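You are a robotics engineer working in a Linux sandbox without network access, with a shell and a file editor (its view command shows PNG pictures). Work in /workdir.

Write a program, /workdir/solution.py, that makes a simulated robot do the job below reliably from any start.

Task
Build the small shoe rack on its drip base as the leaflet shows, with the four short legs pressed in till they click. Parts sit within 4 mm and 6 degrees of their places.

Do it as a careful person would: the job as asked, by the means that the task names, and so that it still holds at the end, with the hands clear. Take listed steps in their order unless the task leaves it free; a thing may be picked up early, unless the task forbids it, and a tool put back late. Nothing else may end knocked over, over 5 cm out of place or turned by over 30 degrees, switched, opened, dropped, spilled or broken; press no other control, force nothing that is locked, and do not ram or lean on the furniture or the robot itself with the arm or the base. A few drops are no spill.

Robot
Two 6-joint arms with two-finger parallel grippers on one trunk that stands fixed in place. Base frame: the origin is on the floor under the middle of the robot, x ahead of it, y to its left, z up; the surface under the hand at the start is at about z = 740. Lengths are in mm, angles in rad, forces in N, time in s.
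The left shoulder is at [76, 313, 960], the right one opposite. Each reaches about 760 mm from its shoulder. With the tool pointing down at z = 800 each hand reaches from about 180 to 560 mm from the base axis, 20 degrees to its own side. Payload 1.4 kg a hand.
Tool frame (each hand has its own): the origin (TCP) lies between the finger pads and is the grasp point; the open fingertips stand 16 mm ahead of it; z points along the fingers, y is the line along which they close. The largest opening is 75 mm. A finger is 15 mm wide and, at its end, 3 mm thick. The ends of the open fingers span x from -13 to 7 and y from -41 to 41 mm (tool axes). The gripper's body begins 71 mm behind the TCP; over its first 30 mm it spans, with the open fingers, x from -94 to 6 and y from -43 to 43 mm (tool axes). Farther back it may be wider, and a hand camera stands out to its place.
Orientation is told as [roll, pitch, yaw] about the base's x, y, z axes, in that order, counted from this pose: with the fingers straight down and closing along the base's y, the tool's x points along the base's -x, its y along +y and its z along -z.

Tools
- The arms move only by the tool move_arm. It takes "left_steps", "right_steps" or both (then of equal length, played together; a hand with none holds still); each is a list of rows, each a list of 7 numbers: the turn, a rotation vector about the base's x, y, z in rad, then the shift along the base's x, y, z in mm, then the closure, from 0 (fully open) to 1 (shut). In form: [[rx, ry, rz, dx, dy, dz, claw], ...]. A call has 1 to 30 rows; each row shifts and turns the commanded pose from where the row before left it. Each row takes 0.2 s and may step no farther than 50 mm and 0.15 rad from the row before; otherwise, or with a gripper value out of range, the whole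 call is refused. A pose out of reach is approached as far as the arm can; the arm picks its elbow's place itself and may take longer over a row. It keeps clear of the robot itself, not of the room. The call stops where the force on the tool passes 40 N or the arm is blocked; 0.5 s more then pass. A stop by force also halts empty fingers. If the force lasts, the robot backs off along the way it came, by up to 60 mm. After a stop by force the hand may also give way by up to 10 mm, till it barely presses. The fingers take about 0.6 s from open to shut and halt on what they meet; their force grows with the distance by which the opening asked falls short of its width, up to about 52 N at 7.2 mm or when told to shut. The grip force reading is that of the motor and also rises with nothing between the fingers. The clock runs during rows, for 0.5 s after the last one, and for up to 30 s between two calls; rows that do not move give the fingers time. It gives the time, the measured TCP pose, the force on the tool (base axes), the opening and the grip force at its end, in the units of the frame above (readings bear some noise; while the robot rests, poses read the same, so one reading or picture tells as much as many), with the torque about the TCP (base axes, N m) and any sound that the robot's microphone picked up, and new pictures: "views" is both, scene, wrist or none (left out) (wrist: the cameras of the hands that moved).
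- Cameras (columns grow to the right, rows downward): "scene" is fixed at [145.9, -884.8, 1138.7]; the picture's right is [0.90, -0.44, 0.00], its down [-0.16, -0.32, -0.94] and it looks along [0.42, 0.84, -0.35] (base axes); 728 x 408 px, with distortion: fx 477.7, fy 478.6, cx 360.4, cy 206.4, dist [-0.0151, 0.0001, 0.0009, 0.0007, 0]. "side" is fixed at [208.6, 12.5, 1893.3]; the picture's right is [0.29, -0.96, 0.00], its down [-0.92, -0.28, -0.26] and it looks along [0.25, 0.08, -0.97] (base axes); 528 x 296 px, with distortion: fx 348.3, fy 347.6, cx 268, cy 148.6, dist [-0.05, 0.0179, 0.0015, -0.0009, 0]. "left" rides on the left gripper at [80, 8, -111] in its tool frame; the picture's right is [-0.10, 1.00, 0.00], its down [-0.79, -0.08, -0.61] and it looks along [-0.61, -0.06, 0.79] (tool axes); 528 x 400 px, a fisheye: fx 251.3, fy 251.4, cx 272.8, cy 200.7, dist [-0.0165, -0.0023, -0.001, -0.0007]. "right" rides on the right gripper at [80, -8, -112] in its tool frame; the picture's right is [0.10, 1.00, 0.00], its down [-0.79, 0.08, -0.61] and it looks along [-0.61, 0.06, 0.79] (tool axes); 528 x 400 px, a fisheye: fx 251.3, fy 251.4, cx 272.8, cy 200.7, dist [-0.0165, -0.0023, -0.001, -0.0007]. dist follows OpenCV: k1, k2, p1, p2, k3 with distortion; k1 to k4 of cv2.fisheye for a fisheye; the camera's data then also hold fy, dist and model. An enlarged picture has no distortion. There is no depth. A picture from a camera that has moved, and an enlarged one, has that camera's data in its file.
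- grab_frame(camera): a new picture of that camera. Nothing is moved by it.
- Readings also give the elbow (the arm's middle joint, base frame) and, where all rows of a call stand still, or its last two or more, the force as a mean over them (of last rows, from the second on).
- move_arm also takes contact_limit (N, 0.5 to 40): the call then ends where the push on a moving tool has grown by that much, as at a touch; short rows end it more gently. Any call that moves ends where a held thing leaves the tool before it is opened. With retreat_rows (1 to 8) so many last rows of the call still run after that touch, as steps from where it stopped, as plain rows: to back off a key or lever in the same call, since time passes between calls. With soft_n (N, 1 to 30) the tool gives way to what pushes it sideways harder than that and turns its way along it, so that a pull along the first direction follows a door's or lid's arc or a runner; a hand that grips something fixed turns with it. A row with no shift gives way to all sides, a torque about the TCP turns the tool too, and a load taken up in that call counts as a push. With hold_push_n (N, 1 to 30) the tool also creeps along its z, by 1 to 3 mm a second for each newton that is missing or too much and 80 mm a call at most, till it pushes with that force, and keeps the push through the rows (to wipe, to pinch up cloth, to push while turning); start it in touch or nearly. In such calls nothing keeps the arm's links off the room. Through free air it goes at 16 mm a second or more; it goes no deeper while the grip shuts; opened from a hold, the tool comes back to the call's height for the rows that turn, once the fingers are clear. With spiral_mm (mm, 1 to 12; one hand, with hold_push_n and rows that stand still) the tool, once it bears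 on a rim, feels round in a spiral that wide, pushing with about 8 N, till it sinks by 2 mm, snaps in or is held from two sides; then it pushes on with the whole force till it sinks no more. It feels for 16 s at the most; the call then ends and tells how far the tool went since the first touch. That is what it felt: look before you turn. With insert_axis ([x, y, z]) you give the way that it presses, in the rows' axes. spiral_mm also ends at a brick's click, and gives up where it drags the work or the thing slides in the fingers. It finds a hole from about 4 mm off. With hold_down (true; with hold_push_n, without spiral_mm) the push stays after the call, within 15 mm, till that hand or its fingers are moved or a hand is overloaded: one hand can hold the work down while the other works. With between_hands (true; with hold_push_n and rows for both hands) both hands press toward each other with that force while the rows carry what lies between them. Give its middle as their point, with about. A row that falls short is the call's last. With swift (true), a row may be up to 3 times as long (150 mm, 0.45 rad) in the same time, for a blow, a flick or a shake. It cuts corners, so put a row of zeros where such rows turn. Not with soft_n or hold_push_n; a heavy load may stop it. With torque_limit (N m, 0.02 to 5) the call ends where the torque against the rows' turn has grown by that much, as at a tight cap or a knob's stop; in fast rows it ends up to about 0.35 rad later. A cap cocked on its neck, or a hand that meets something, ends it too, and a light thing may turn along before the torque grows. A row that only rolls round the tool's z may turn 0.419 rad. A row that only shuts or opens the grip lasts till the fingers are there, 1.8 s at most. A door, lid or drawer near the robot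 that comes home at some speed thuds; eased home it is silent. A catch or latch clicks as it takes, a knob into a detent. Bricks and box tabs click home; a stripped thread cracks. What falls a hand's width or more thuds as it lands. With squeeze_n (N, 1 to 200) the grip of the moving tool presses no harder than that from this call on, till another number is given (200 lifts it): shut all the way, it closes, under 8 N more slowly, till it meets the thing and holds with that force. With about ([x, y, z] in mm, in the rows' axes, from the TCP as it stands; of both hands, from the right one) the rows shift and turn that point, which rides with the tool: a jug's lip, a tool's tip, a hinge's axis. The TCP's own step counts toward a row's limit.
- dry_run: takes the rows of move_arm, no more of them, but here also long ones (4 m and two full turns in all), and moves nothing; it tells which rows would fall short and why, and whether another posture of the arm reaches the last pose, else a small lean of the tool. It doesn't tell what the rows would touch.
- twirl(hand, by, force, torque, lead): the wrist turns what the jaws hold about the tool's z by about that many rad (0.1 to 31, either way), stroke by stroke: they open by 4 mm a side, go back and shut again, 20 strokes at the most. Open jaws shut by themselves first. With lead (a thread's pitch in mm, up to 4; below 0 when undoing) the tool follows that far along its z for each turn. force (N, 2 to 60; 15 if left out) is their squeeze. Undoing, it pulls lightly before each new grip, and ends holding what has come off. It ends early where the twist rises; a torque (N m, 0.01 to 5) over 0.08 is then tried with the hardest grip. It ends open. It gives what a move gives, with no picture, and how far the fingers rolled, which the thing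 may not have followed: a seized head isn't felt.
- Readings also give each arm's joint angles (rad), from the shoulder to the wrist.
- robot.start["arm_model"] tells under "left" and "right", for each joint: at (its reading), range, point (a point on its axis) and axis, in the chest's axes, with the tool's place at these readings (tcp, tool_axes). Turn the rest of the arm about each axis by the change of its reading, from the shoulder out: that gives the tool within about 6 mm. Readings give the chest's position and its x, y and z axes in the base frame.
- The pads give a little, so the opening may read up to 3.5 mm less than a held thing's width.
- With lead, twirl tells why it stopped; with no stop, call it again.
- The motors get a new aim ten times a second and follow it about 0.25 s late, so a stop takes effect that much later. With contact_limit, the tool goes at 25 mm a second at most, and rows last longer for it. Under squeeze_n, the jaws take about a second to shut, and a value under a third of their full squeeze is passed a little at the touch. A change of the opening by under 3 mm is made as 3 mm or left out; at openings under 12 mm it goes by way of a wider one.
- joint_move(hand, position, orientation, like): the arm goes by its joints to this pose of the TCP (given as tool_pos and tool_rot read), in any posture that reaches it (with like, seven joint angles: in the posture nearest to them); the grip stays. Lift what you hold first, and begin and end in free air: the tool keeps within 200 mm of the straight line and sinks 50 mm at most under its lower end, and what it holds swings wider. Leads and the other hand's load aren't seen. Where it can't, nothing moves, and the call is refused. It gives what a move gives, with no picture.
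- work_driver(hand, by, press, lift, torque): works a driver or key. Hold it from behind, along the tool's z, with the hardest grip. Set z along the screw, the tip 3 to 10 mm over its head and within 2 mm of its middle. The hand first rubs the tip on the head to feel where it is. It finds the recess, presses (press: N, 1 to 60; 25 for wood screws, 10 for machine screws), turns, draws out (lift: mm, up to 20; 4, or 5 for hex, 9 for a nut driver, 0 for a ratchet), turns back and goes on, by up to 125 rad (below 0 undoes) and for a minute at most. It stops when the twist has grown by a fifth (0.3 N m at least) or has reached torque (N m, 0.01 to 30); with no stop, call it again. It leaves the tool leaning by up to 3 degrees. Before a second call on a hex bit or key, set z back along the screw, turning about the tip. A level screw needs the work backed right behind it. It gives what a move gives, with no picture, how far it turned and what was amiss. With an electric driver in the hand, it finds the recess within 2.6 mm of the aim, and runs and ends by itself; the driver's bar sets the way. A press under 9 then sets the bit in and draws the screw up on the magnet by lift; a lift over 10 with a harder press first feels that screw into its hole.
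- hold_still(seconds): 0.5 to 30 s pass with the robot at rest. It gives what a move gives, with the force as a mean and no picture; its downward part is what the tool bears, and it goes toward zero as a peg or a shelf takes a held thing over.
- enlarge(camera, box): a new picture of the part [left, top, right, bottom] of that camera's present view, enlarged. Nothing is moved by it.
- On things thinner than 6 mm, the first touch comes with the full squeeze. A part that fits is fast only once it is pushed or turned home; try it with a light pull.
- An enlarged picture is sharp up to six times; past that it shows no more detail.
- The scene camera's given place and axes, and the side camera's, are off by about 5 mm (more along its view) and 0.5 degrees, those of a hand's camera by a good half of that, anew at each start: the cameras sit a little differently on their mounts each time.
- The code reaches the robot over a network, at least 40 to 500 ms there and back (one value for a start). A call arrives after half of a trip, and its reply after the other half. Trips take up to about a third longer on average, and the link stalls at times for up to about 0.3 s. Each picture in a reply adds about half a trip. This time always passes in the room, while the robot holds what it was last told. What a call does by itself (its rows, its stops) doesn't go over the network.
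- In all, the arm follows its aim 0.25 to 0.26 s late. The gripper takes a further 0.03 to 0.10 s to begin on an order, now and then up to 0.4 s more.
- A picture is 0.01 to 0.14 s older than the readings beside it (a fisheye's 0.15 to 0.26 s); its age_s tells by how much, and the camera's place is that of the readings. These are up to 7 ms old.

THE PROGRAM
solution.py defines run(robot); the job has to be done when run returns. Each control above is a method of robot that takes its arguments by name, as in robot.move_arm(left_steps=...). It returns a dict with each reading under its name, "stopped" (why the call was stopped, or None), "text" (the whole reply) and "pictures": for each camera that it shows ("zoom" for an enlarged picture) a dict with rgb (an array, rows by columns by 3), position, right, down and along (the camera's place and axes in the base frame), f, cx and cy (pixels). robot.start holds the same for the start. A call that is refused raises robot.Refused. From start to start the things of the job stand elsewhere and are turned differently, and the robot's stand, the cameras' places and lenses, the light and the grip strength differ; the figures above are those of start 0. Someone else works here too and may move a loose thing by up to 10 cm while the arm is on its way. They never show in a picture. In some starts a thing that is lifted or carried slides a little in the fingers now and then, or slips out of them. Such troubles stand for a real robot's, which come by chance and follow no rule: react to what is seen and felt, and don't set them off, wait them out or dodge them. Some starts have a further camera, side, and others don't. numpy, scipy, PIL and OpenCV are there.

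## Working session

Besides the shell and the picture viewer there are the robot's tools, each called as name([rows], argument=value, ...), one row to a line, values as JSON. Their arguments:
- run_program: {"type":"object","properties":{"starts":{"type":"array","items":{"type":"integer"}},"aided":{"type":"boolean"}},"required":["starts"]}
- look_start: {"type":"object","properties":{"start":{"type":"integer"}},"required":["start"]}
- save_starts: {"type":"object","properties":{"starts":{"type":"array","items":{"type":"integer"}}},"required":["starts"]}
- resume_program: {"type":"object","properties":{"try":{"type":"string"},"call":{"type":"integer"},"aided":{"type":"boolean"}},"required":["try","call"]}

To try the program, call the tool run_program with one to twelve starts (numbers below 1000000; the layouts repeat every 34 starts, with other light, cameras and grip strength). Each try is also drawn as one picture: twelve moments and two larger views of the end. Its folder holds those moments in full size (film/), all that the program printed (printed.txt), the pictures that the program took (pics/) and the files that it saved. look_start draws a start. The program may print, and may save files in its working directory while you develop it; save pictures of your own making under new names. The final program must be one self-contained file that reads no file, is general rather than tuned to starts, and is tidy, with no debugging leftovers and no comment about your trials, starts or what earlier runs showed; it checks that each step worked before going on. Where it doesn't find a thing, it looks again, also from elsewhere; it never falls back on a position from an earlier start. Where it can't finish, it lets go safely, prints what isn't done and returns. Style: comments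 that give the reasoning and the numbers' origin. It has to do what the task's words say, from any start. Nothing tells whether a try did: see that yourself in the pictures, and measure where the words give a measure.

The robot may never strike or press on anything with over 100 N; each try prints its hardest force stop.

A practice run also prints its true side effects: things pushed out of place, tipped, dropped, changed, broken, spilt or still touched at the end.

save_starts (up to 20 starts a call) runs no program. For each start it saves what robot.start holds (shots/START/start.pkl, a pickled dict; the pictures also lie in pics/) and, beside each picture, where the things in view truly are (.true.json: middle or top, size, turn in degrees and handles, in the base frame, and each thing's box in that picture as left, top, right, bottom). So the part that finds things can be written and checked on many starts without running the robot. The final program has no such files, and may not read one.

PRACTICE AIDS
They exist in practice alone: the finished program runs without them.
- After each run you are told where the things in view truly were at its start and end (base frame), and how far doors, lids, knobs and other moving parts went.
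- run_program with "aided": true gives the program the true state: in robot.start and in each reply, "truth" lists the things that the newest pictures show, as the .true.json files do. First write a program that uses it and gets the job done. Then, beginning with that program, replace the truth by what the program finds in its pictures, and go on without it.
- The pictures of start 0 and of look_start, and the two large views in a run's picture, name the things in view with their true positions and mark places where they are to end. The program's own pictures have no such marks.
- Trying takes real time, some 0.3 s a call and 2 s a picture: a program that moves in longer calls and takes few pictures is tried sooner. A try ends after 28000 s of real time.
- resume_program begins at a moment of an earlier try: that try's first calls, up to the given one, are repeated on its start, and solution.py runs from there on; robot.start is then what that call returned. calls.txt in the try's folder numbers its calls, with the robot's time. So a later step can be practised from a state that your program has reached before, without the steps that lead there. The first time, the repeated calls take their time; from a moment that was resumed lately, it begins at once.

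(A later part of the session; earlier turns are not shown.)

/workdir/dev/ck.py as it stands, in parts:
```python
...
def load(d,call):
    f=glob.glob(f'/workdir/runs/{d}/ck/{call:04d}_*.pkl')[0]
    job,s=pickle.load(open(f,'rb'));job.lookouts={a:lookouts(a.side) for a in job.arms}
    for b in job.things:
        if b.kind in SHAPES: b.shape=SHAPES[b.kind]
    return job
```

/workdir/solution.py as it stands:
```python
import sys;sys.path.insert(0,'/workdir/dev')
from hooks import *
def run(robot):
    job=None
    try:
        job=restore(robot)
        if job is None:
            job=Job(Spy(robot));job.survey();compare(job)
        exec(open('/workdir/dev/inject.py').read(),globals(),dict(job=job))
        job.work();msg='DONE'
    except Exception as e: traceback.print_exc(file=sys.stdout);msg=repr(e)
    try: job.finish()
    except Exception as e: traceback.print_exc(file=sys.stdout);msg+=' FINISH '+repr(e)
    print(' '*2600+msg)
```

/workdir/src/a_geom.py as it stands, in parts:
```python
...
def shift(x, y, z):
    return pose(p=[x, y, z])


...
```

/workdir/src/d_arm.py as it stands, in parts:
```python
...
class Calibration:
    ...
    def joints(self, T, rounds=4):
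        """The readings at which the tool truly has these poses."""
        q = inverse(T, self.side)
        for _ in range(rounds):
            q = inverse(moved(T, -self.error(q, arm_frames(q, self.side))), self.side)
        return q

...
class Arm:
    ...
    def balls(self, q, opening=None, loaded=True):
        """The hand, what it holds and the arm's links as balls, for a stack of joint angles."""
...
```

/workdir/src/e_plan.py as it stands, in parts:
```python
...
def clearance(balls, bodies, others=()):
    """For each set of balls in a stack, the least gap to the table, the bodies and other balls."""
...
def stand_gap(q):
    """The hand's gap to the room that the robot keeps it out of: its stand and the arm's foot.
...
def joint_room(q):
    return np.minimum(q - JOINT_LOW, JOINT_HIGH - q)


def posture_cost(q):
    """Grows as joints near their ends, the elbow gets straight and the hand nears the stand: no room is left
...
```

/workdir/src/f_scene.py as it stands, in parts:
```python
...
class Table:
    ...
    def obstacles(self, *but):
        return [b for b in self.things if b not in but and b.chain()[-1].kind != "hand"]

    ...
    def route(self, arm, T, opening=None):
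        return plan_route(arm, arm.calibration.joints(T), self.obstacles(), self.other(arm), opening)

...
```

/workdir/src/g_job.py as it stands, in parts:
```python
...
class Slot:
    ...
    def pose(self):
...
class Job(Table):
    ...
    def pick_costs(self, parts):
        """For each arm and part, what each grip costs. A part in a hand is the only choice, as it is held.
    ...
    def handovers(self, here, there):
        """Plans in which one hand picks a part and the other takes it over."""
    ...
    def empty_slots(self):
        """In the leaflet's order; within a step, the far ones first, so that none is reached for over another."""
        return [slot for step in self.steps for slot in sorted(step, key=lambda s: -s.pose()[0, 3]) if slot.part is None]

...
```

```bash
cd /workdir && cat src/c_vision.py
```

```text
# ------------------------------------------------------------------------------------------------
# Seeing: the shapes' edges are fitted to the pictures' edges.
# ------------------------------------------------------------------------------------------------
ODDS = 0.7  # what a sample with the wrong stuff beside it costs; one on an edge earns 1
TRUST = 0.3  # neighbouring samples err alike, so each counts as this much of a measurement good to 1 px


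class Body:
    """A thing with a pose in its parent's axes (in the robot's, with no parent).

    Fits move `rel`, held toward `home` by the standard deviations in `sigma`.
    """

    def __init__(self, kind, shape=None, parent=None, rel=None, sigma=None):
        self.kind, self.shape, self.facing = kind, shape, 0.0  # how sure it is which way a bar faces
        self.put(parent, np.eye(4) if rel is None else rel, np.zeros(6) if sigma is None else sigma)

    def put(self, parent, rel, sigma):
        self.parent, self.rel, self.home, self.sigma = parent, rel.copy(), rel.copy(), sigma

    @property
    def pose(self):
        return self.rel if self.parent is None else self.parent.pose @ self.rel

    def chain(self):
        return [self] + ([] if self.parent is None else self.parent.chain())

    def corners(self):
        return apply(self.pose, list(itertools.product(*zip(self.shape.low, self.shape.high))))


def hidden(eye, points, bodies):
    result = np.zeros(len(points), bool)
    for body in bodies:
        back = inv(body.pose)
        result[~result] = body.shape.hides(apply(back, eye), apply(back, points[~result]))
    return result


def ramp(x, zero, one):
    return np.clip((x - zero) / (one - zero), 0, 1)


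def tones(image):
    """Brightness and coolness (blue over red) of each pixel, as logarithms: light and colour cast only add to them."""
    colour = np.log(image + 6)
    return colour.mean(2), colour[..., 2] - colour[..., 0]


def wood_tones(picture):
    """The tones of the table in a camera. It is 0.45 warmer than the gripper, which fills the picture's foot."""
    bright, cool = tones(cv2.blur(picture["rgb"].astype(np.float32), (3, 3)))
    black, neutral = (np.median(tone[345:398, 225:320]) for tone in (bright, cool))
    wood = bright[(cool < neutral - 0.35) & (bright > black)]
    return np.median(wood) if len(wood) > 3000 else black + 0.8, neutral - 0.45


class View:
    """One picture, the body that stands for its camera, the bodies that may hide things from it, and the
    outline (a convex hull) of the part of the table on which all things are known."""
    NOISE = 1.2   # grey levels per pixel: weaker slopes are the camera's noise
    GRAIN = 3.0   # and on wood, so much more is its grain
    CLEAR = 4.0   # a slope of this size counts as half a sure edge

    def __init__(self, picture, eye, screens=list, known=None):
        self.lens, self.eye, self.screens, self.known = picture, eye, screens, known
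        self.image = cv2.GaussianBlur(picture["rgb"].astype(np.float32), (0, 0), 0.7)
        self.bright, self.cool = (tone - np.float32(wood) for tone, wood in zip(tones(self.image), eye.wood))
        # +1 on wood, -1 on all else, 0 where that can't be told: wood in shade looks like its mirror image in
        # the black parts' sides, and where the picture is burnt out it has no colour.
        warm = 2 * ramp(self.cool + 0.1 * ramp(self.bright, -0.6, -1.1), 0.28, 0.12) - 1
        self.wood = np.clip(warm, ramp(self.image[..., 0], 235, 250) - 1, ramp(self.bright, -0.65, -0.25))
        self.model, self.bend = picture.get("model"), np.r_[picture.get("dist", [])[::-1], 1]
        self.focal = np.array([picture["f"], picture.get("fy", picture["f"])])
        self.middle = np.array([picture["cx"], picture["cy"]])
        self.size = np.array(self.image.shape[1::-1])
        self.maps = {}

    def pixels(self, c):
        """Pixel places of points given in the camera's axes."""
        if self.model == "fisheye":
            off = np.hypot(c[..., 0], c[..., 1]) + 1e-9
            angle = np.arctan2(off, c[..., 2])
            flat = c[..., :2] * (angle * np.polyval(self.bend, angle**2) / off)[..., None]
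        else:
            flat = c[..., :2] / np.maximum(c[..., 2:], 1e-3)
        return flat * self.focal + self.middle

    def rays(self, pixels):
        flat = (pixels - self.middle) / self.focal
        if self.model != "fisheye":
            return unit(np.c_[flat, np.ones(len(flat))])
        angle = bent = norm(flat) + 1e-9
        for _ in range(5):
            angle = bent / np.polyval(self.bend, angle**2)
        return np.c_[flat * (np.sin(angle) / bent)[:, None], np.cos(angle)]

    def shows(self, c, pixels, border=3):
        inside = ((pixels > border) & (pixels < self.size - 1 - border)).all(-1) & (c[..., 2] > 10)
        if self.model == "fisheye":  # outside about 1.03 focal lengths the picture is black
            inside &= norm((pixels - self.middle) / self.focal) < 1.02
        return inside

    def sees(self, points, but=()):
        """Which of these points the picture shows. The bodies in `but` count as clear."""
        eye = self.eye.pose
        c = apply(inv(eye), points)
        seen = self.shows(c, self.pixels(c))
        seen[seen] = ~hidden(eye[:3, 3], points[seen], [b for b in self.screens() if b not in but])
        return seen

    def table_points(self, pixels):
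        """Where the pixels' rays meet the table top, or else points far out along them."""
        eye = self.eye.pose
        rays = self.rays(pixels) @ eye[:3, :3].T
        return eye[:3, 3] + rays * (eye[2, 3] - TABLE - 1) / np.maximum(-rays[:, 2:], 0.02)

    def expected(self, pixels):
        """+1 where the bare table should show, -1 where a thing that can't look like wood should, else 0."""
        points, screens = self.table_points(pixels), self.screens()
        plain = [b for b in screens if b.kind in ("base", "bar", "handle", "card")]
        sure = ~hidden(self.eye.pose[:3, 3], points, [b for b in screens if b not in plain])
        result = np.zeros(len(points))
        if self.known is not None:
            result[sure] = (np.c_[points[sure, :2], np.ones(sure.sum())] @ self.known.T).max(1) < 0
        result[np.flatnonzero(sure)[hidden(self.eye.pose[:3, 3], points[sure], plain)]] = -1
        return result

    def edges_across(self, pixels, normals, sides, reach):
        """Offsets (px) and sureness of the clearest edges along each normal that have the expected stuff on
        their two sides, and for each whole offset how much the stuff there is at odds with that."""
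        steps = np.arange(-reach - 3, reach + 4)[None, :, None]
        line = (pixels[:, None] + steps * normals[:, None]).astype(np.float32)
        along = (normals[:, ::-1] * [-1, 1])[:, None].astype(np.float32)
        colour = sum(cv2.remap(self.image, line + k * along, None, cv2.INTER_LINEAR, borderMode=cv2.BORDER_REPLICATE)
                     for k in (-2, -1, 0, 1, 2)) / 5
        wood = cv2.remap(self.wood, line, None, cv2.INTER_LINEAR)
        odds = np.maximum(np.maximum(-sides[:, :1] * wood[:, :-6], -sides[:, 1:] * wood[:, 6:]), 0)
        slope = norm(colour[:, 3:-1] - colour[:, 1:-3]) / 2
        a, b, c = slope[:, :-2], slope[:, 1:-1], slope[:, 2:]
        noise = self.NOISE + self.GRAIN * np.maximum(np.minimum(wood[:, :-6], wood[:, 6:]), 0)
        peak = np.where((b >= a) & (b > c), np.maximum(b - noise, 0), 0)
        sure = peak / (peak + self.CLEAR) * (1 - 0.85 * odds)
        offset = np.arange(-reach, reach + 1) + 0.5 * (a - c) / np.minimum(a - 2 * b + c, -1e-6)
        best = np.argsort(-sure, 1)[:, :3 + reach // 5]
        sure = np.take_along_axis(sure, best, 1)
        return np.take_along_axis(offset, best, 1) * (sure > 0), sure, odds

    def edge_score(self, pixels, normals, sides, blur):
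        """How much of an edge across these normals, with these sides, lies within about `blur` px of these places."""
        if blur not in self.maps:
            gx, gy = (cv2.Sobel(self.image, -1, *d, scale=1 / 8) for d in ((1, 0), (0, 1)))
            xx, xy, yy = (gx * gx).sum(2), (gx * gy).sum(2), (gy * gy).sum(2)
            noise = self.NOISE + self.GRAIN * np.maximum(cv2.erode(self.wood, np.ones((5, 5))), 0)
            way, slope = 0.5 * np.arctan2(2 * xy, xx - yy), np.maximum(np.sqrt(xx + yy) - noise, 0)
            sure = slope / (slope + 2 * self.CLEAR)
            disc = cv2.getStructuringElement(cv2.MORPH_ELLIPSE, (2 * (blur // 2) + 1,) * 2)
            self.maps[blur] = np.array([cv2.GaussianBlur(cv2.dilate(
                sure * np.maximum(np.cos(2 * (way - k * np.pi / 8)), 0) ** 4, disc), (0, 0), blur / 2)
                for k in range(8)], np.float32)
        way = np.round(np.arctan2(normals[..., 1], normals[..., 0]) * 8 / np.pi).astype(int) % 8
        at, *beside = (np.clip(pixels + 0.5 + k * normals, 0, self.size - 1).astype(int) for k in (0, -4, 4))
        odds = np.maximum(*(-side * self.wood[p[..., 1], p[..., 0]] for side, p in zip(sides.T, beside)))
        return self.maps[blur][way, at[..., 1], at[..., 0]] - 0.4 * np.maximum(odds, 0)


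class Samples:
    """The edge samples of some bodies that a view should show, with all hidden ones left out."""

    def __init__(self, view, bodies):
        self.view, self.bodies = view, bodies
        eye, parts = view.eye.pose, []
        for body in bodies:
            T = body.pose
            place = body.shape.outline(apply(inv(T), eye[:3, 3]))
            # Little shows of a part in the other hand, but that little is what the look is for.
            stress = 2 if body.chain()[-1].kind == "hand" and body.chain()[-1] is not view.eye.parent else 1
            parts.append(np.c_[apply(T, place), body.shape.edges[:, 3:6] @ T[:3, :3].T, place,
                               body.shape.edges[:, 7:] * [1, stress], np.full(len(place), len(parts))])
        rows = np.concatenate(parts)
        rows = rows[view.sees(rows[:, :3])]
        c = apply(inv(eye), rows[:, :3])
        self.owner, self.pixels = rows[:, 11].astype(int), view.pixels(c)
        self.parts = [(bodies[k], rows[self.owner == k, 6:9]) for k in np.unique(self.owner)]
        along = (view.pixels(c + 0.05 * rows[:, 3:6] @ eye[:3, :3]) - self.pixels) / 0.05
        # Offsets are counted in steps across the edge: a pixel, or half a millimetre, to which the shapes hold.
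        step = np.clip(0.5 * view.focal[0] / norm(c), 1, 2.5)[:, None]
        self.normals = unit(along)[:, ::-1] * [-1, 1] * step
        self.across = self.normals / step**2
        self.sides = view.expected((self.pixels[:, None] + [[-3], [3]] * self.normals[:, None]).reshape(-1, 2)).reshape(-1, 2)
        # Samples closer together than 5 px see the same piece of edge and share its weight. Amid many edges,
        # meeting one says less.
        crowd = np.minimum(3 * self.edges(self.pixels, 15)[1], 1).sum(1) if len(rows) else 1
        self.weight = rows[:, 10] * np.minimum(norm(along) * rows[:, 9] / 5, 1) / np.maximum(crowd / 2.5, 1)

    def edges(self, pixels, reach, keep=slice(None)):
        return self.view.edges_across(pixels[keep], self.normals[keep], self.sides[keep], reach)

    def places(self):
        """The samples' places as the bodies are now: in the room, in the camera's axes and in the picture."""
        world = np.concatenate([apply(body.pose, part) for body, part in self.parts])
        c = apply(inv(self.view.eye.pose), world)
        return world, c, self.view.pixels(c)

    def motion(self, free):
        """Pixel places now, and their change with the twists of the free bodies (n x 2 x 6 each)."""
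        world, c, pixels = self.places()
        by_shift = (self.view.pixels(c + 0.01 * self.view.eye.pose[:3, None, :3]) - pixels).transpose(1, 2, 0) / 0.01
        by_turn, blocks = np.cross(world[:, None], by_shift), []
        for body in free:
            T = body.pose
            rides = np.array([body in b.chain() for b in self.bodies], float)[self.owner]
            sign = (rides - (body in self.view.eye.chain()))[:, None, None]
            blocks.append(sign * body.sigma * np.concatenate(
                [by_shift @ T[:3, :3], by_turn @ T[:3, :3] + by_shift @ np.cross(T[:3, 3], T[:3, :3].T).T], 2))
        return pixels, np.concatenate(blocks, 2)


def strain(free):
    """How far the bodies lie from their homes, in standard deviations."""
    return np.concatenate([untwist(inv(b.home) @ b.rel) / np.where(b.sigma > 0, b.sigma, np.inf) for b in free])


def nudge(free, step):
    for body, part in zip(free, step.reshape(-1, 6)):
        body.rel = body.rel @ twist(part * body.sigma)


def refine(sets, free, reach, widths):
    """Gauss-Newton steps that draw each sample to the edges near it, with a shrinking catch width (px).

    Returns the information matrix of the free twists, in units of their standard deviations.
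    """
    found = []
    for s in sets:
        pixels = s.places()[2]
        found.append((pixels, *s.edges(pixels, reach)[:2]))
    for width in widths:
        H, g = np.eye(6 * len(free)), -strain(free)
        for s, (start, offset, sure) in zip(sets, found):
            pixels, J = s.motion(free)
            J = (J * s.across[:, :, None]).sum(1)
            miss = offset - ((pixels - start) * s.across).sum(1)[:, None]
            pull = sure * np.exp(-0.5 * (miss / width) ** 2)
            total = pull.sum(1) + 0.05
            weight = TRUST * s.weight * pull.max(1) / max(width, 1.0)
            H += J.T @ (J * weight[:, None])
            g += J.T @ (weight * (pull * miss).sum(1) / total)
        nudge(free, np.linalg.solve(H, g))
    return H


def agreement(sets, within=1.0):
    """For each body: the weight of its samples that lie on an edge, and the weight of all of them."""
    result = {}
    for s in sets:
        offset, sure, odds = s.edges(s.places()[2], 2)
        hit = ((np.minimum(3 * sure, 1) * np.exp(-0.5 * (offset / within) ** 2)).max(1) - ODDS * odds[:, 2]) * s.weight
        both = np.stack([np.bincount(s.owner, part, len(s.bodies)) for part in (hit, s.weight)], 1)
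        for k, body in enumerate(s.bodies):
            result[body] = result.get(body, 0) + both[k]
    return result


def tally(views, bodies):
    """The weight of all the bodies' samples that lie on an edge, and the weight of all of them."""
    return sum(agreement(samples(views, bodies)).values(), np.zeros(2))


def search(samples, free, tries=3, blur=3, limit=3.0):
    """Starting points for a fit: the best places on a grid over the three ways in which the free
    bodies, within `limit` standard deviations, move the samples the most."""
    pixels, J = samples.motion(free)
    keep = np.argsort(-samples.weight * np.random.default_rng(0).random(len(pixels)))[:350]
    pixels, J, normals, sides, weight = (part[keep] for part in (pixels, J, samples.normals, samples.sides, samples.weight))
    across = (J * unit(normals)[:, :, None]).sum(1) * np.sqrt(weight / weight.sum())[:, None]
    size, ways = np.linalg.svd(across, full_matrices=False)[1:]
    counts = np.minimum(np.ceil(limit * size[:3] / (0.6 * blur)), [20, 16, 6]).astype(int)
    grid = np.array(list(itertools.product(*(np.linspace(-limit, limit, 2 * n + 1) * (n > 0) for n in counts))))
    grid = grid[norm(grid) <= limit * 1.1]
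    moves = (J @ ways[:3].T).astype(np.float32)
    score = np.concatenate([
        samples.view.edge_score(pixels + np.einsum("nij,gj->gni", moves, part), normals, sides, blur) @ weight
        for part in np.array_split(grid, 1 + len(grid) // 1000)])
    score -= 0.015 * (grid**2).sum(1) * abs(score.max())
    starts = []
    for _ in range(min(tries, len(grid))):
        best = grid[score.argmax()]
        starts.append(best @ ways[:3])
        score[norm((grid - best) * size[:3]) < 1.5 * blur] = -np.inf
    return starts


def surprise(strains):
    """What it costs a fit to lie so far from the homes. Now and then a thing is far off, so it grows slowly."""
    return 10 * np.log1p((strains.reshape(strains.shape[:-1] + (-1, 6)) ** 2).sum(-1) / 6).sum(-1)


def scatter(sets, free, catch, keep_best, count=160):
    """Parallel edges can hold a fit in a wrong place. This starts many fits at once, on a linear model,
    and gives the steps to the best few results. They start about `catch` px around the present place;
    with two cameras, most of them along the ways that one of the two can't tell."""
    rng, parts, reach = np.random.default_rng(0), [], 10 + 2 * catch
    for s in sets:
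        pixels, J = s.motion(free)
        keep = np.argsort(-s.weight * rng.random(len(pixels)))[:300]
        parts.append(((J * s.across[:, :, None]).sum(1)[keep], *s.edges(pixels, reach, keep),
                      s.weight[keep] * s.weight.sum() / s.weight[keep].sum(), np.full(len(keep), s.view.eye is sets[0].view.eye)))
    J, offset, sure, odds, weight, first = (np.concatenate(part).astype(np.float32) for part in zip(*parts))
    offset, sure = (np.ascontiguousarray(part.T[:, None]) for part in (offset, sure))
    table = np.arange(-reach, reach + 0.1, 0.5, dtype=np.float32)[:, None]
    now, one, rows = strain(free), np.eye(6 * len(free)), np.arange(len(J))
    scale = J.T @ (J * weight[:, None]) / weight.sum()
    held = [0] + [J.T @ (J * (weight * part)[:, None]) / 100 for part in (first, 1 - first) if not first.all()]
    steps = np.concatenate([rng.normal(size=(count // len(held), len(one)))
                            @ np.linalg.cholesky(np.linalg.inv(one / 1.8**2 + scale / catch**2 + H)).T for H in held])
    steps *= np.linspace(0, 1, len(steps))[rng.permutation(len(steps)), None] ** 0.3
    for width in (0.6 * catch, 0.4 * catch, 2.2, 1.6, 1.2, 1.0, 1.0, None):
        moves = (steps @ J.T).astype(np.float32)
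        # What each sample earns, and where it is drawn to, is tabled by its move in half pixels.
        pull = np.minimum(3 * sure, 1) * np.exp(-0.5 * ((offset - table) / (width or 1.0)) ** 2)
        at = np.clip(2 * (moves + reach) + 0.5, 0, 4 * reach).astype(int)
        hold = weight * pull.max(0)[at, rows]
        if width:
            hold *= TRUST / width
            g = (hold * (((pull * offset).sum(0) / (pull.sum(0) + 1e-6))[at, rows] - moves)) @ J - now - steps
            steps = steps + np.linalg.solve(one + (J.T * hold[:, None]) @ J, g[..., None])[..., 0]
    score, best = hold.sum(1) - ODDS * odds[rows, at // 2] @ weight - surprise(now + steps), []
    while len(best) < keep_best and np.isfinite(score).any():
        best.append(steps[score.argmax()])
        score[(((steps - best[-1]) @ scale) * (steps - best[-1])).sum(1) < 1.0] = -np.inf
    return best


def samples(views, bodies, free=None):
    """With `free`, only the samples that those bodies move in the picture."""
    sets = []
    for view in views:
        shown = [b for b in bodies if not free or any((f in b.chain()) != (f in view.eye.chain()) for f in free)]
        sets += [Samples(view, shown)] if shown else []
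    return [s for s in sets if len(s.weight) > 5]


def merit(sets, free):
    return sum(hit for hit, _ in agreement(sets).values()) - surprise(strain(free))


def take_best(sets, free, steps, reach, widths):
    """Fits the free bodies from each of these starting steps, and leaves them at the best result."""
    begin, results = [b.rel for b in free], []
    for step in steps:
        nudge(free, step)
        refine(sets, free, reach, widths)
        results.append((merit(sets, free), [b.rel for b in free]))
        for body, rel in zip(free, begin):
            body.rel = rel
    for body, rel in zip(free, max(results, key=lambda r: r[0])[1]):
        body.rel = rel


def locate(views, bodies, free, tries=3, blur=3, rounds=1, catch=5):
    """Moves the free bodies so that the edges of `bodies` fit the views. Returns the information matrix."""
    seen, stay = samples(views, bodies, free), [np.zeros(6 * len(free))]
    if seen and tries:
        starts = [start for s in seen if s.weight.sum() > 0.1 * max(s.weight.sum() for s in seen)
                  for start in search(s, free, tries, blur)]
        take_best(seen, free, stay + [-strain(free)] + starts + scatter(seen, free, 3 * blur, 2), 2 * blur + 1,
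                  (blur, 0.8 * blur, 0.6 * blur, 0.4 * blur, 1.0))
        seen = samples(views, bodies, free)
    for _ in range(rounds if seen else 0):
        take_best(seen, free, stay + scatter(seen, free, catch, 3), 4, (1.5, 1.2, 1.0))
    return refine(seen, free, 3, (1.2, 1.0, 0.8, 0.8))


# ------------------------------------------------------------------------------------------------
# Finding: a thing that stands anywhere on the table is first sought by its colour.
# ------------------------------------------------------------------------------------------------
STUFF = {"base": 0, "bar": 1, "handle": 1, "rod": 2, "card": 3}  # blue, black, steel, white; upright steel mirrors wood
CELL = 4.0  # mm between the places that are tried


def stuff_map(view, stuff, but=()):
    """Whether each pixel looks like that stuff (+1) or not (-1); 0 where a known thing shows.

    Light and colour cast vary, so colours are taken as log ratios to the table's wood, the warmest stuff
    there. On that scale paper is 0.4 brighter, the base 0.35 darker and black parts 1.1; grey is 0.4 to 0.5
    cooler and the base 0.6.
    """
    (width, height), bright, cool = view.size, view.bright, view.cool
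    floor = view.table_points(np.mgrid[1:height:3, 1:width:3][::-1].reshape(2, -1).T)
    free = view.sees(floor, but) & (floor[:, 2] < TABLE + 2)
    table = np.c_[bright[1::3, 1::3].ravel(), cool[1::3, 1::3].ravel()][free & (norm(floor[:, :2] - [560, 0]) < 480)]
    if len(table) < 100:
        return np.zeros((height, width), np.float32)
    wood = np.median(table[table[:, 1] < np.median(table[:, 1])], 0)
    black, grey = np.clip((wood[0] - bright - 0.4) / 0.4, 0, 1), np.clip((cool - wood[1] - 0.12) / 0.25, 0, 1)
    dim, light = np.clip((wood[0] - bright + 0.2) / 0.2, 0, 1), np.clip((bright - wood[0]) / 0.3, -1, 1)
    like = (grey * (1 - black / 2) * dim, black, grey * (1 - black), (1 + grey * light) / 2)[stuff]
    free = cv2.resize(free.reshape(len(range(1, height, 3)), -1).astype(np.float32), (width, height))
    return ((2 * like - 1) * free).astype(np.float32)


def evenly(points, count):
    """So many of the points, evenly spread, so that a thing's ends get their share."""
    chosen, apart = [], np.full(len(points), np.inf)
    for _ in range(count):
        chosen.append(points[apart.argmax()])
        apart = np.minimum(apart, norm(points - chosen[-1]))
    return np.array(chosen)


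def marks(bodies):
    """Points inside the bodies and just beside them, on a few levels: x, y, z, weight."""
    if bodies[0].kind == "card":  # the white around its dark picture, and that picture
        white = [[0, y, z] for y in range(-66, 67, 12) for z in (-40, 58)]
        white += [[0, y, z] for y in (-90, -76, 76, 90) for z in (-26, 8, 26)]
        dark = [[0, y, z] for y in range(-56, 57, 16) for z in (-26, 8, 26)]
        return np.concatenate([np.c_[apply(bodies[0].pose, part), np.full(len(part), sign / len(part) / 2)]
                               for part, sign in ((white, 1), (dark, -1))])
    rng, rows = np.random.default_rng(0), []
    corners = np.concatenate([body.corners() for body in bodies])
    points = rng.uniform(corners.min(0) - [18, 18, 0], corners.max(0) + [18, 18, 0], (12000, 3))

    def gaps():
        return np.min([b.shape.distance(apply(inv(b.pose), points)) for b in bodies], 0)

    points[:, 2] = rng.choice(np.percentile(points[gaps() < -2, 2], [20, 50, 80]), len(points))
    gap = gaps()
    for part, sign in ((points[gap < -2], 1), (points[(gap > 8) & (gap < 18)], -1)):
        chosen = evenly(part, 40 + 10 * len(bodies))
        rows.append(np.c_[chosen, np.full(len(chosen), sign / len(chosen) / 2)])
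    return np.concatenate(rows)


def scan(view, family, region, count):
    """The best shifts (within the region: least and most x, y) and turns for a thing that stands at the
    origin, with what stands in it. Returns (score, pose) pairs; a score of 1 means that every mark fits."""
    coloured = [b for b in family if b.kind in STUFF]
    if not coloured:
        return []
    points, votes = marks(coloured), stuff_map(view, STUFF[coloured[0].kind], family)
    size = norm(points[:, :2]).max()
    pad, (n, m) = int(size / CELL) + 2, (np.ptp(region, axis=0) / CELL).astype(int)
    x, y = np.mgrid[-pad:n + pad, -pad:m + pad] * CELL + np.reshape(region[0], (2, 1, 1))
    planes, peaks = {}, []
    for z in set(points[:, 2]):
        c = apply(inv(view.eye.pose), np.stack([x, y, 0 * x + z], -1))
        planes[z] = cv2.remap(votes, view.pixels(c).astype(np.float32), None, cv2.INTER_LINEAR)
    for yaw in np.linspace(0, 2 * np.pi, 2 * int(np.pi * size / (1.6 * CELL)), endpoint=False):
        score = np.zeros((n, m), np.float32)
        for (i, j), p in zip(np.round(points[:, :3] @ rot_z(yaw)[:2].T / CELL).astype(int) + pad, points):
            cv2.scaleAdd(planes[p[2]][i:i + n, j:j + m], p[3], score, score)
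        for i, j in np.argwhere((score > 0.3) & (score == cv2.dilate(score, np.ones((9, 9))))):
            peaks.append((score[i, j], x[i + pad, j + pad], y[i + pad, j + pad], yaw))
    peaks, best = np.array(sorted(peaks, reverse=True)).reshape(-1, 4), []
    while len(peaks) and len(best) < count:
        score, px, py, yaw = peaks[0]
        best.append((score, pose(rot_z(yaw), [px, py, 0])))
        turned = abs(wrap(peaks[:, 3] - yaw, 2 * np.pi if family[0].kind in ("holder", "leaflet") else np.pi))
        peaks = peaks[(norm(peaks[:, 1:3] - [px, py]) > 26) | (turned > 25 * DEG)]
    return best


def odd_map(view, base):
    """For every second pixel: +1 where something shows that is neither wood nor base, -1 where they show,
    and 0 where a known part or an arm does. Anything wider than a part, like the floor, counts as -1."""
    bright, cool = view.bright[::2, ::2], view.cool[::2, ::2]
    pixels = 2 * np.indices(cool.shape)[::-1].reshape(2, -1).T
    points, eye = view.table_points(pixels), view.eye.pose[:3, 3]
    covered = hidden(eye, points, [b for b in view.screens() if b.kind not in ("base", "holder")])
    free = (view.shows(100 * view.rays(pixels), pixels) & ~covered).reshape(cool.shape)
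    tray = free & hidden(eye, points, [base]).reshape(cool.shape)
    shade, blue = (np.median(tone[tray]) if tray.sum() > 300 else usual for tone, usual in ((bright, -0.35), (cool, 0.6)))
    unlike_base = np.maximum(ramp(abs(cool - blue), 0.06, 0.12), ramp(bright - shade, 0.5, 0.8))
    odd = cv2.medianBlur(np.minimum(ramp(cool, 0.12, 0.28), unlike_base).astype(np.float32), 3)
    odd = cv2.morphologyEx(odd, cv2.MORPH_TOPHAT, cv2.getStructuringElement(cv2.MORPH_ELLIPSE, (31, 31)))
    return (2 * odd - 1) * cv2.erode(free.astype(np.float32), np.ones((3, 3)))


def fallen_poses(maps, shape):
    """Poses, the best first, at which a part would fill the odd spots in these (view, odd map) pairs.

    Many poses, lying on a side or tilted a little, are tried on the odd spots' rays; the best of them
    are then improved by random steps.
    """
    rng, middle, size = np.random.default_rng(len(maps)), (shape.low + shape.high) / 2, norm(shape.high - shape.low) / 2
    inside = rng.uniform(shape.low, shape.high, (6000, 3))
    inside = np.c_[evenly(inside[shape.distance(inside) < -2.5], 28) - middle, np.zeros(28)]

    def score(poses):
        points, votes = placed(poses, inside)[..., :3], 0
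        for view, odd in maps:
            pixels = view.pixels(apply(inv(view.eye.pose), points)) / 2
            votes += cv2.remap(odd, pixels.astype(np.float32), None, cv2.INTER_LINEAR).mean(1)
        balls = placed(poses, shape.balls - np.r_[middle, 0])
        height = (balls[..., 2] - balls[..., 3]).min(1) - TABLE
        return votes / len(maps) - 0.002 * height - 0.05 * np.maximum(-height - 2, 0)

    spots = [np.zeros((0, 3))]
    for view, odd in maps:
        pixels, eye = 2 * np.argwhere(odd > 0.5)[:, ::-1], view.eye.pose[:3, 3]
        floor = view.table_points(pixels)
        floor = floor[(floor[:, 2] < TABLE + 2) & (norm(floor - eye) < 600)]
        if len(floor):
            floor = rng.choice(floor, 30000 // len(maps))
            spots.append(floor + (eye - floor) * (3 + rng.exponential(25, (len(floor), 1))) / (eye[2] - TABLE))
    spots = np.concatenate(spots)
    if not len(spots):
        return []
    n, poses = len(spots), np.tile(np.eye(4), (len(spots), 1, 1))
    tilts = rng.normal(size=(n, 3)) * rng.choice([0.02, 0.3], (n, 1))
    sides = rng.choice(Rotation.create_group("O").as_matrix(), n)
    poses[:, :3, :3] = turn(np.outer(rng.uniform(0, 2 * np.pi, n), EZ)) @ turn(tilts) @ sides
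    poses[:, :3, 3] = spots - np.einsum("nij,nj->ni", poses[:, :3, :3], rng.choice(inside[:, :3], n))
    poses = poses[np.argsort(-np.concatenate([score(part) for part in np.array_split(poses, 6)]))[:300]]
    for step in np.geomspace(12, 1.5, 12):
        steps = rng.normal(size=(len(poses), 20, 6)) * step * rng.random((len(poses), 20, 6)) * np.repeat([1, 1.5 / size], 3)
        steps[:, 0] = 0
        tries = moved(np.repeat(poses, 20, 0), steps.reshape(-1, 6))
        scores = score(tries).reshape(-1, 20)
        poses = tries[20 * np.arange(len(poses)) + scores.argmax(1)]
    order, results = np.argsort(-scores.max(1))[:(scores.max(1) > 0.1).sum()], []
    while len(order) and len(results) < 4:
        results.append(poses[order[0]] @ shift(*-middle))
        points = placed(poses[order], inside)[..., :3]
        order = order[cdist(points[0], points.reshape(-1, 3)).min(0).reshape(len(order), -1).max(1) > 12]
    return results
```

```bash
cd /workdir && cat dev/hooks.py dev/build.py; cat dev/ck.py | head -50
```

```text
import os
os.environ['OMP_NUM_THREADS']=os.environ['OPENBLAS_NUM_THREADS']='1'
from wrap import *
import re
cv2.setNumThreads(1)
S=dict(n=0,calls=0,t=0,pics=0)
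class Spy:
    def __init__(s,r): s.r=r;s.start=r.start;s.Refused=r.Refused
    def __getattr__(s,k):
        def f(**kw):
            S['calls']+=1
            try: r=getattr(s.r,k)(**kw)
            except s.Refused as x: print(f"   [{S['calls']}] !! REFUSED {k} {x}");raise
            S['pics']+=len(r.get('pictures') or {})
            if 'time' in r: S['t']=r['time']
            odd=[l for l in r['text'].split('\n') if not re.match(r'(time|left|right|chest|stops so|truth|picture|\s*$)',l)]
            if odd and k in('move_arm','joint_move'): print(f"   [{S['calls']}] !!",' | '.join(odd)[:400])
            return r
        return f
def hook(cls,name):
    def deco(g):
        f=getattr(cls,name);setattr(cls,name,lambda self,*a,**k:g(f,self,*a,**k))
    return deco
V=[]
@hook(Table,'picture')
def _(f,self,arm,points=None):
    v=f(self,arm,points);V.append(v);return v
def fmt(v): return '['+' '.join(f'{x:.1f}' for x in v)+']'
def record(self,**more):
    S['n']+=1;os.makedirs('ov',exist_ok=True);idx={b:i for i,b in enumerate(self.things)}
    pickle.dump(dict(arms=[dict(side=a.side,hand=a.pose,eye=a.eye.rel,width=a.width,q=a.q,held=idx.get(a.held),grip=a.grip.rel,sigma=a.hand.sigma,looks=list(a.calibration.looks)) for a in self.arms],
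        things=[(b.kind,b.pose,idx.get(b.parent),b.sigma) for b in self.things],pics=[(int(v.eye is self.arms[1].eye),{**v.lens,'rgb':cv2.imencode('.png',v.lens['rgb'])[1]}) for v in V],**more),open(f"ov/{S['n']:03d}.pkl",'wb'))
    for i,v in enumerate(V): cv2.imwrite(f"ov/{S['n']:03d}_{i}.jpg",overlay(v,self.things,1.5 if v.model else 1.1),[cv2.IMWRITE_JPEG_QUALITY,90])
    V.clear()
@hook(Table,'look')
def _(f,self,arms,focus=(),*a,**k):
    P=[x.pose.copy() for x in arms];before={b:b.pose.copy() for b in list(focus)+[self.base]};t0=time.process_time()
    r=f(self,arms,focus,*a,**k);n=len(V);record(self,before=P)
    print(f"  [{S['calls']}] look{S['n']} x{n}",*[x.side[0]+fmt(way(T,x.pose)*D6) for x,T in zip(arms,P)],' '.join(f"{b.kind}:{r.get(b,-1):.2f}{fmt(untwist(inv(T)@b.pose)*D6)}" for b,T in before.items()),
          *[f"held {r.get(x.held,-1):.2f}{fmt(untwist(x.grip.rel)*D6)}" for x in self.arms if x.held],f'{time.process_time()-t0:.1f}s',flush=True)
    return r
@hook(Table,'go_look')
def _(f,self,*a,**k):
    arm=f(self,*a,**k);S['P']=arm.pose.copy();return arm
@hook(Table,'fit')
def _(f,self,arms,*a,**k):
    r=f(self,arms,*a,**k);P=S.pop('P',None)
    if P is not None:
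        record(self,before=[P]);print(f"  [{S['calls']}] scout{S['n']}",arms[0].side[0],fmt(way(P,arms[0].pose)*D6),'known',[b.kind for b in self.roots()],f'cpu {time.process_time():.0f}',flush=True)
    return r
@hook(Table,'confirm')
def _(f,self,family,T,*a):
    print('  lead',family[0].kind,T[:2,3].round(),f'{yaw_of(T)/DEG:.0f}');return f(self,family,T,*a)
Table.note_find=lambda self,b,score,hit,total,worst:print(f"      find {b.kind} {score if isinstance(score,str) else round(float(score),2)} {b.pose[:2,3].round()} {yaw_of(b.pose)/DEG:.0f} hit {hit:.0f}/{total:.0f} worst {worst:.2f}")
def compare(job):
    T=[b for b in truth_things(start_number()) if b.parent is None]
    for b in job.things:
        if b.parent is None and b.kind in('base','bar','holder','rest','leaflet'):
            t=min((t for t in T if t.kind==b.kind),key=lambda t:norm(t.pose[:3,3]-b.pose[:3,3]));print('   vs truth',b.kind,fmt((b.pose-t.pose)[:2,3]),f'{wrap(yaw_of(b.pose)-yaw_of(t.pose),np.pi if b.kind in("base","rest") else 2*np.pi)/DEG:.1f}')
@hook(Arm,'line')
def _(f,self,T,*a,**k):
    f(self,T,*a,**k);r=self.reply
    print(f"    [{S['calls']}] line {self.side[0]}",fmt(T[:3,3]),'err',fmt(way(T,self.pose)*D6),'F',np.round(r[self.side+'_ft_force'],0),k.get('force',''))
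@hook(Arm,'shake')
def _(f,self,T,*a,**k):
    f(self,T,*a,**k);r=self.reply
    print(f"    [{S['calls']}] shake {self.side[0]}",fmt(T[:3,3]),'err',fmt(way(T,self.pose)*D6),'F',np.round(r[self.side+'_ft_force'],0),a)
@hook(Arm,'relax')
def _(f,self):
    P=self.pose.copy();b=self.bias;f(self);print(f"    [{S['calls']}] relax {self.side[0]}",fmt(way(P,self.pose)*D6),'bias',fmt(b*D6),'F',np.round(self.reply[self.side+'_ft_force'],0))
@hook(Arm,'set_opening')
def _(f,self,o):
    P=self.pose.copy();f(self,o);print(f"    [{S['calls']}] open {self.side[0]} {o:.0f} -> {self.width}",fmt(way(P,self.pose)*D6))
@hook(Table,'go')
def _(f,self,arm,T,*a,**k):
    f(self,arm,T,*a,**k);print(f"    [{S['calls']}] go {arm.side[0]}",fmt(T[:3,3]),'err',fmt(way(T,arm.pose)*D6),'q',arm.q,'t',S['t'])
def start_number(): return int(os.getcwd().split('start')[-1])
def checkpoint(job):
    os.makedirs('ck',exist_ok=True)
    r=job.robot;keep=[(a,a.reply,a.view) for a in job.arms];job.__dict__.pop('views',None);lo=job.lookouts
    job.robot=job.lookouts=None
    for a in job.arms: a.robot=None;a.reply={k:x for k,x in a.reply.items() if k!='pictures'};a.view=View(a.view.lens,a.eye)
    pickle.dump((job,S),open(f"ck/{S['calls']:04d}_{S['t']:.1f}.pkl",'wb'))
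    job.robot=r;job.lookouts=lo
    for a,rep,v in keep: a.robot=r;a.reply=rep;a.view=v
    print(f"CHECKPOINT call {S['calls']} t {S['t']} pics {S['pics']} cpu {time.process_time():.0f}",flush=True)
def restore(robot):
    t=robot.start['time']
    if not t: return None
    src=open('/workdir/dev/from.txt').read().split()[0]
    f=min(glob.glob(f'/workdir/runs/{src}_start{start_number()}/ck/*.pkl'),key=lambda f:abs(float(f[:-4].split('_')[-1])-t));print('RESTORE',f,t)
    job,s=pickle.load(open(f,'rb'));S.update(s);job.robot=Spy(robot);job.lookouts={a:lookouts(a.side) for a in job.arms}
    for a in job.arms: a.robot=job.robot
    for b in job.things:
        if b.kind in SHAPES: b.shape=SHAPES[b.kind]
    return job
@hook(Job,'next_step')
def _(f,self,*a,**k):
    checkpoint(self);return f(self,*a,**k)
def _nh(self,part,maps,views,agreed,lead):
    (h,t)=tally(views,[part]);print(f"   hunt {part.kind} at {fmt(part.pose[:3,3])} z{fmt(part.pose[:3,2])} y{fmt(part.pose[:3,1])} hit {h:.0f}/{t:.0f} agreed {agreed} lead {lead:.0f} cpu {time.process_time():.0f}",flush=True)
    os.makedirs('hunt',exist_ok=True);n=len(glob.glob('hunt/*.jpg'))
    ims=[overlay(v,[part],1.3) for v in views[-2:]]+[cv2.resize(cv2.cvtColor(((maps[-1][1]+1)*127).astype(np.uint8),cv2.COLOR_GRAY2BGR),None,fx=2.6,fy=2.6)]
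    mont(ims,3,f'hunt/{n:02d}.jpg')
Table.note_hunt=_nh
Job.note_inspect=lambda self,found:print('INSPECT',*[f"{b.kind[0]}{h/max(t,1e-6):.2f}/{t:.0f}" for b,(h,t) in found.items()],flush=True)
"""Concatenates src/ into one file, without the development notes."""
import glob,re,sys,ast
s=''.join(open(f).read() for f in sorted(glob.glob('/workdir/src/[a-z]_*.py')))
s=re.sub(r'\n    def note\w*\(self, \*a\):\n        pass\n','',s)
s=re.sub(r'(?m)^ *self\.note\w*\(.*\)\n','',s)
s=re.sub(r'\n+(# -{20,}\n# )',r'\n\n\n\1',s)
assert 'note' not in re.sub(r'#.*','',s),[l for l in s.split('\n') if 'note' in l]
ast.parse(s);open(sys.argv[1] if len(sys.argv)>1 else '/workdir/solution.py','w').write(s);print(len(s.split('\n')),'lines')
from hooks import *
import __main__,hooks
def load(d,call):
    f=glob.glob(f'/workdir/runs/{d}/ck/{call:04d}_*.pkl')[0]
    job,s=pickle.load(open(f,'rb'));job.lookouts={a:lookouts(a.side) for a in job.arms}
    for b in job.things:
        if b.kind in SHAPES: b.shape=SHAPES[b.kind]
    return job
```

```bash
cd /workdir && grep -n "no free way" runs/034_start3/printed.txt | head -3; n=$(grep -n "no free way" runs/034_start3/printed.txt | head -1 | cut -d: -f1); sed -n "$((n-40)),$((n+22))p" runs/034_start3/printed.txt | cut -c1-200; ls runs/034_start3/ck | tail -4; cat tmp/t48.py dev/t48.py 2>/dev/null | head -40
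```

```text
309:Trying anew: no free way for the right arm.
315:Trying anew: no free way for the right arm.
321:Trying anew: no free way for the right arm.
      find bar fallen [502.  93.] 26 hit 162/328 worst 0.00
      find bar fallen [499.  94.] -110 hit 173/285 worst 0.02
      find bar fallen [541. 106.] -15 hit 92/316 worst 0.00
      find bar fallen [541. 106.] 146 hit 100/321 worst 0.00
      find bar fallen [499.  93.] 159 hit 206/311 worst 0.00
      find bar fallen [499.  92.] 87 hit 164/290 worst 0.00
      find bar fallen [541. 105.] 30 hit 100/317 worst 0.00
      find bar fallen [541. 106.] -148 hit 107/320 worst 0.00
      find bar fallen [499.  93.] -144 hit 206/314 worst 0.00
      find bar fallen [527. 101.] -163 hit 79/323 worst 0.00
      find bar fallen [517.  99.] -163 hit 44/212 worst 0.00
      find bar fallen [517.  99.] 17 hit 47/220 worst 0.00
      find bar fallen [528. 102.] 17 hit 58/283 worst 0.00
   hunt bar at [498.9 92.7 752.4] z[1.0 0.3 0.0] y[0.3 -1.0 0.0] hit 206/311 agreed 1 lead 23 cpu 50
    [59] open l 0 -> 0.0 [0.0 0.0 0.0 0.0 0.0 0.0]
    [60] go l [397.9 108.1 988.6] err [-0.1 -0.8 0.8 -0.1 -0.1 0.5] q [-0.79  0.19  1.71  0.87  0.41 -1.03] t 167.0
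      find hand fit [397. 108.] 79 hit 276/366 worst 0.00
  [62] scout12 l [-1.3 0.6 0.5 -0.1 0.3 0.0] known ['base', 'holder', 'leaflet', 'bar', 'bar', 'bar', 'rest'] cpu 51
      find bar fallen [499.  93.] 170 hit 360/548 worst 0.00
      find bar fallen [541. 106.] 171 hit 169/589 worst 0.00
      find bar fallen [541. 106.] 9 hit 147/566 worst 0.00
      find bar fallen [499.  93.] -44 hit 290/512 worst 0.00
      find bar fallen [499.  93.] 175 hit 358/549 worst 0.00
      find bar fallen [541. 106.] -171 hit 158/589 worst 0.00
      find bar fallen [541. 106.] 17 hit 143/559 worst 0.00
      find bar fallen [504.  94.] 23 hit 257/582 worst 0.87
   hunt bar at [498.9 92.7 752.1] z[1.0 0.3 0.0] y[0.3 -1.0 0.0] hit 360/548 agreed 2 lead 57 cpu 55
CHECKPOINT call 62 t 167.0 pics 26 cpu 55
    [63] open l 36 -> 36.1 [0.4 -0.1 -0.4 -0.2 -0.2 -0.0]
    [64] go l [506.9 144.8 801.5] err [2.9 -2.2 0.5 0.0 -0.5 0.2] q [-0.33  0.83  1.36  0.72 -0.25 -0.87] t 178.7
      find hand fit [510. 144.] 107 hit 335/457 worst 0.00
  [66] look13 x2 l[0.7 0.9 0.3 0.0 0.1 0.1] base:0.78[-0.0 -0.1 0.0 0.0 0.0 -0.1] bar:0.45[-1.0 0.3 0.6 0.3 -0.1 0.3] 1.1s
    [67] line l [507.3 144.7 792.7] err [-0.8 0.7 -0.2 -0.3 0.0 0.2] F [ 1. -0.  1.] 
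    [68] line l [506.9 145.1 776.6] err [-1.8 0.8 0.9 -0.0 0.5 0.2] F [-1.  1.  1.] 
    [69] line l [507.3 144.7 760.7] err [1.6 1.2 -0.6 0.3 -0.3 -0.2] F [0. 0. 0.] 
    [70] shake l [507.3 144.7 760.7] err [-0.5 0.5 -1.3 0.0 0.0 0.1] F [-1.  0.  0.] ()
    [71] open l 0 -> 23.2 [0.0 0.2 0.1 -0.0 0.1 -0.0]
    [72] line l [506.8 145.4 795.5] err [-1.3 0.2 -3.7 0.3 0.8 0.0] F [-0.  0. -1.] 
    [73] go l [500.0 0.0 900.0] err [0.5 1.4 1.1 0.7 0.6 0.1] q [-0.56  0.93  0.8   1.2   0.15  1.65] t 197.8
    [74] open r 36 -> 36.1 [0.4 0.3 -0.0 -0.1 -0.0 -0.1]
Trying anew: no free way for the right arm.
    [75] relax l [1.1 -0.5 3.9 -0.2 -0.1 -0.1] bias [1.0 -1.5 2.9 0.1 -0.2 0.0] F [-5.  3. -2.]
    [76] relax r [0.2 0.6 -0.0 -0.0 0.0 0.1] bias [0.1 0.6 -0.1 0.1 0.0 -0.0] F [ 0. -0.  0.]
CHECKPOINT call 76 t 206.2 pics 28 cpu 63
    [77] go l [500.0 0.0 900.0] err [-0.2 -0.3 -4.6 0.6 0.8 0.2] q [-0.57  0.93  0.82  1.18  0.15  1.65] t 207.8
    [77] open r 36 -> 36.1 [0.0 0.0 0.0 0.0 0.0 0.0]
Trying anew: no free way for the right arm.
    [78] relax l [-0.2 1.9 1.4 0.2 0.1 -0.0] bias [1.1 -1.3 5.7 0.7 -0.1 0.1] F [-2.  1. -2.]
    [79] relax r [0.1 0.1 0.0 -0.0 -0.0 0.1] bias [0.1 0.6 -0.1 0.1 0.0 -0.0] F [-1. -0.  0.]
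CHECKPOINT call 79 t 214.0 pics 28 cpu 67
    [80] go l [500.0 0.0 900.0] err [-0.2 -1.0 -1.7 0.1 0.6 -0.1] q [-0.57  0.92  0.82  1.17  0.14  1.65] t 215.5
    [80] open r 36 -> 36.1 [0.0 0.0 0.0 0.0 0.0 0.0]
Trying anew: no free way for the right arm.
    [81] relax l [-0.9 0.6 2.4 0.2 0.0 0.0] bias [1.3 -0.7 6.8 0.9 -0.2 -0.0] F [-5.  4. -2.]
    [82] relax r [-0.0 0.2 0.2 -0.0 0.0 0.0] bias [0.1 0.6 -0.1 0.1 0.0 -0.0] F [ 0.  0. -0.]
CHECKPOINT call 82 t 221.9 pics 28 cpu 72
    [83] go l [500.0 0.0 900.0] err [-0.0 -0.1 0.5 0.2 0.0 -0.2] q [-0.57  0.91  0.84  1.16  0.15  1.65] t 223.3
    [83] open r 36 -> 36.1 [0.0 0.0 0.0 0.0 0.0 0.0]
Trying anew: no free way for the right arm.
    [84] relax l [-1.8 -0.9 0.4 0.2 0.2 -0.1] bias [1.3 -0.6 6.5 0.6 -0.2 -0.1] F [-2.  1. -2.]
    [85] relax r [-0.0 0.3 0.0 0.1 -0.0 0.1] bias [0.1 0.6 -0.1 0.1 0.0 -0.0] F [ 0. -0.  1.]
CHECKPOINT call 85 t 229.9 pics 28 cpu 77
    [86] go l [500.0 0.0 900.0] err [0.2 -0.4 2.0 -0.0 -0.0 0.2] q [-0.57  0.9   0.84  1.16  0.14  1.65] t 231.4
0118_318.1.pkl
0121_325.8.pkl
0124_333.5.pkl
0127_341.4.pkl
from paper import *
s=int(sys.argv[1]);job=Job(Fake(s));init_truth(job,s)
f=Job.go
def go(self,arm,T,opening=None):
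    try: f(self,arm,T,opening)
    except Trouble:
        o=self.other(arm);q=np.array([arm.q,arm.calibration.joints(T)]);B=arm.balls(q);load=B[:,len(hand_balls(0)):-LINKS]
        print('FAIL',arm.side,'held',arm.held and arm.held.kind,'q',q,'T',T[:3,3],'gaps',clearance(B,self.obstacles()),clearance(B,[],o.balls(o.q[None])[0]),stand_gap(q),(load[...,0]-load[...,3]).min(1,initial=999),'other',o.q,parked(o));raise
Job.go=go
try: job.build()
except Exception as e: print(e)
```

```bash
cd /workdir && export OMP_NUM_THREADS=1 OPENBLAS_NUM_THREADS=1 && cat > dev/t52.py <<'EOF'
from ck import *
job=load('034_start3',79)
L,R=job.arms
part=L.held
here=job.pick_costs([part]);kind='bar';grips,liking=GRIPS[kind]
slot=job.empty_slots()[0];print(slot.kind)
plans=job.handovers(here,{arm:GRIPS[part.kind][1] for arm in job.arms})
cost,arm,part,k,h=min(plans,key=lambda p:p[0]);print(cost,h[0],k)
meeting,twin,grip=h
T=part.pose@twin@grip@shift(0,0,-45)
q=np.array([R.q,R.calibration.joints(T)]);B=R.balls(q,36)
print(q,posture_cost(q),clearance(B,job.obstacles()),clearance(B,[],L.balls(L.q[None])[0]),stand_gap(q))
print('other',L.q,L.pose)
print(T)
t=time.time();print(job.route(R,T),time.time()-t)
for d in range(45,200,15):
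    T=part.pose@twin@grip@shift(0,0,-d);q=R.calibration.joints(T[None]);B=R.balls(q,36)
    print(d,q,joint_room(q).min(),clearance(B,job.obstacles()),clearance(B,[],L.balls(L.q[None])[0]))
EOF
cd dev && python3 t52.py
```

```text
leg
15.548562860785838 [[ -0.48  -0.84   0.26 500.  ]
 [ -0.87   0.5    0.     0.  ]
 [ -0.13  -0.22  -0.97 900.  ]
 [  0.     0.     0.     1.  ]] 176
[[-0.46 -0.1   1.64  1.09  0.14  0.25]
 [ 0.96  1.11  1.77 -1.34 -0.84  1.9 ]] [0.1  1.02] [30. 30.] [30.   16.59] [136.2  118.46]
other [-0.56  0.93  0.81  1.19  0.15  1.65] [[ -0.48  -0.84   0.24 499.58]
 [ -0.87   0.5    0.01   1.57]
 [ -0.13  -0.2   -0.97 896.82]
 [  0.     0.     0.     1.  ]]
[[  0.13   0.06   0.99 488.85]
 [ -0.95  -0.28   0.14  50.64]
 [  0.29  -0.96   0.02 873.  ]
 [  0.     0.     0.     1.  ]]
None 8.531580924987793
45 [[ 0.96  1.11  1.77 -1.34 -0.84  1.9 ]] 0.1607595309595271 [30.] [16.59]
60 [[ 0.99  1.09  1.82 -1.38 -0.87  1.9 ]] 0.15505741379751026 [30.] [24.47]
75 [[ 1.01  1.08  1.87 -1.42 -0.89  1.9 ]] 0.11898575135988865 [30.] [28.94]
90 [[ 1.04  1.06  1.92 -1.45 -0.92  1.9 ]] 0.08399248256681346 [30.] [30.]
105 [[ 1.07  1.05  1.97 -1.49 -0.95  1.9 ]] 0.05003462236595091 [30.] [30.]
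120 [[ 1.1   1.04  2.01 -1.52 -0.98  1.9 ]] 0.01708669923350059 [30.] [30.]
135 [[ 1.13  1.03  2.05 -1.55 -1.01  1.9 ]] -0.014862939238081907 [30.] [30.]
150 [[ 1.16  1.03  2.08 -1.58 -1.04  1.91]] -0.04581621947754333 [30.] [30.]
165 [[ 1.19  1.02  2.12 -1.61 -1.07  1.91]] -0.07577053352100971 [30.] [30.]
180 [[ 1.23  1.02  2.15 -1.64 -1.11  1.91]] -0.10472599363799251 [30.] [30.]
195 [[ 1.27  1.01  2.18 -1.67 -1.15  1.91]] -0.13269624376681355 [30.] [30.]
```

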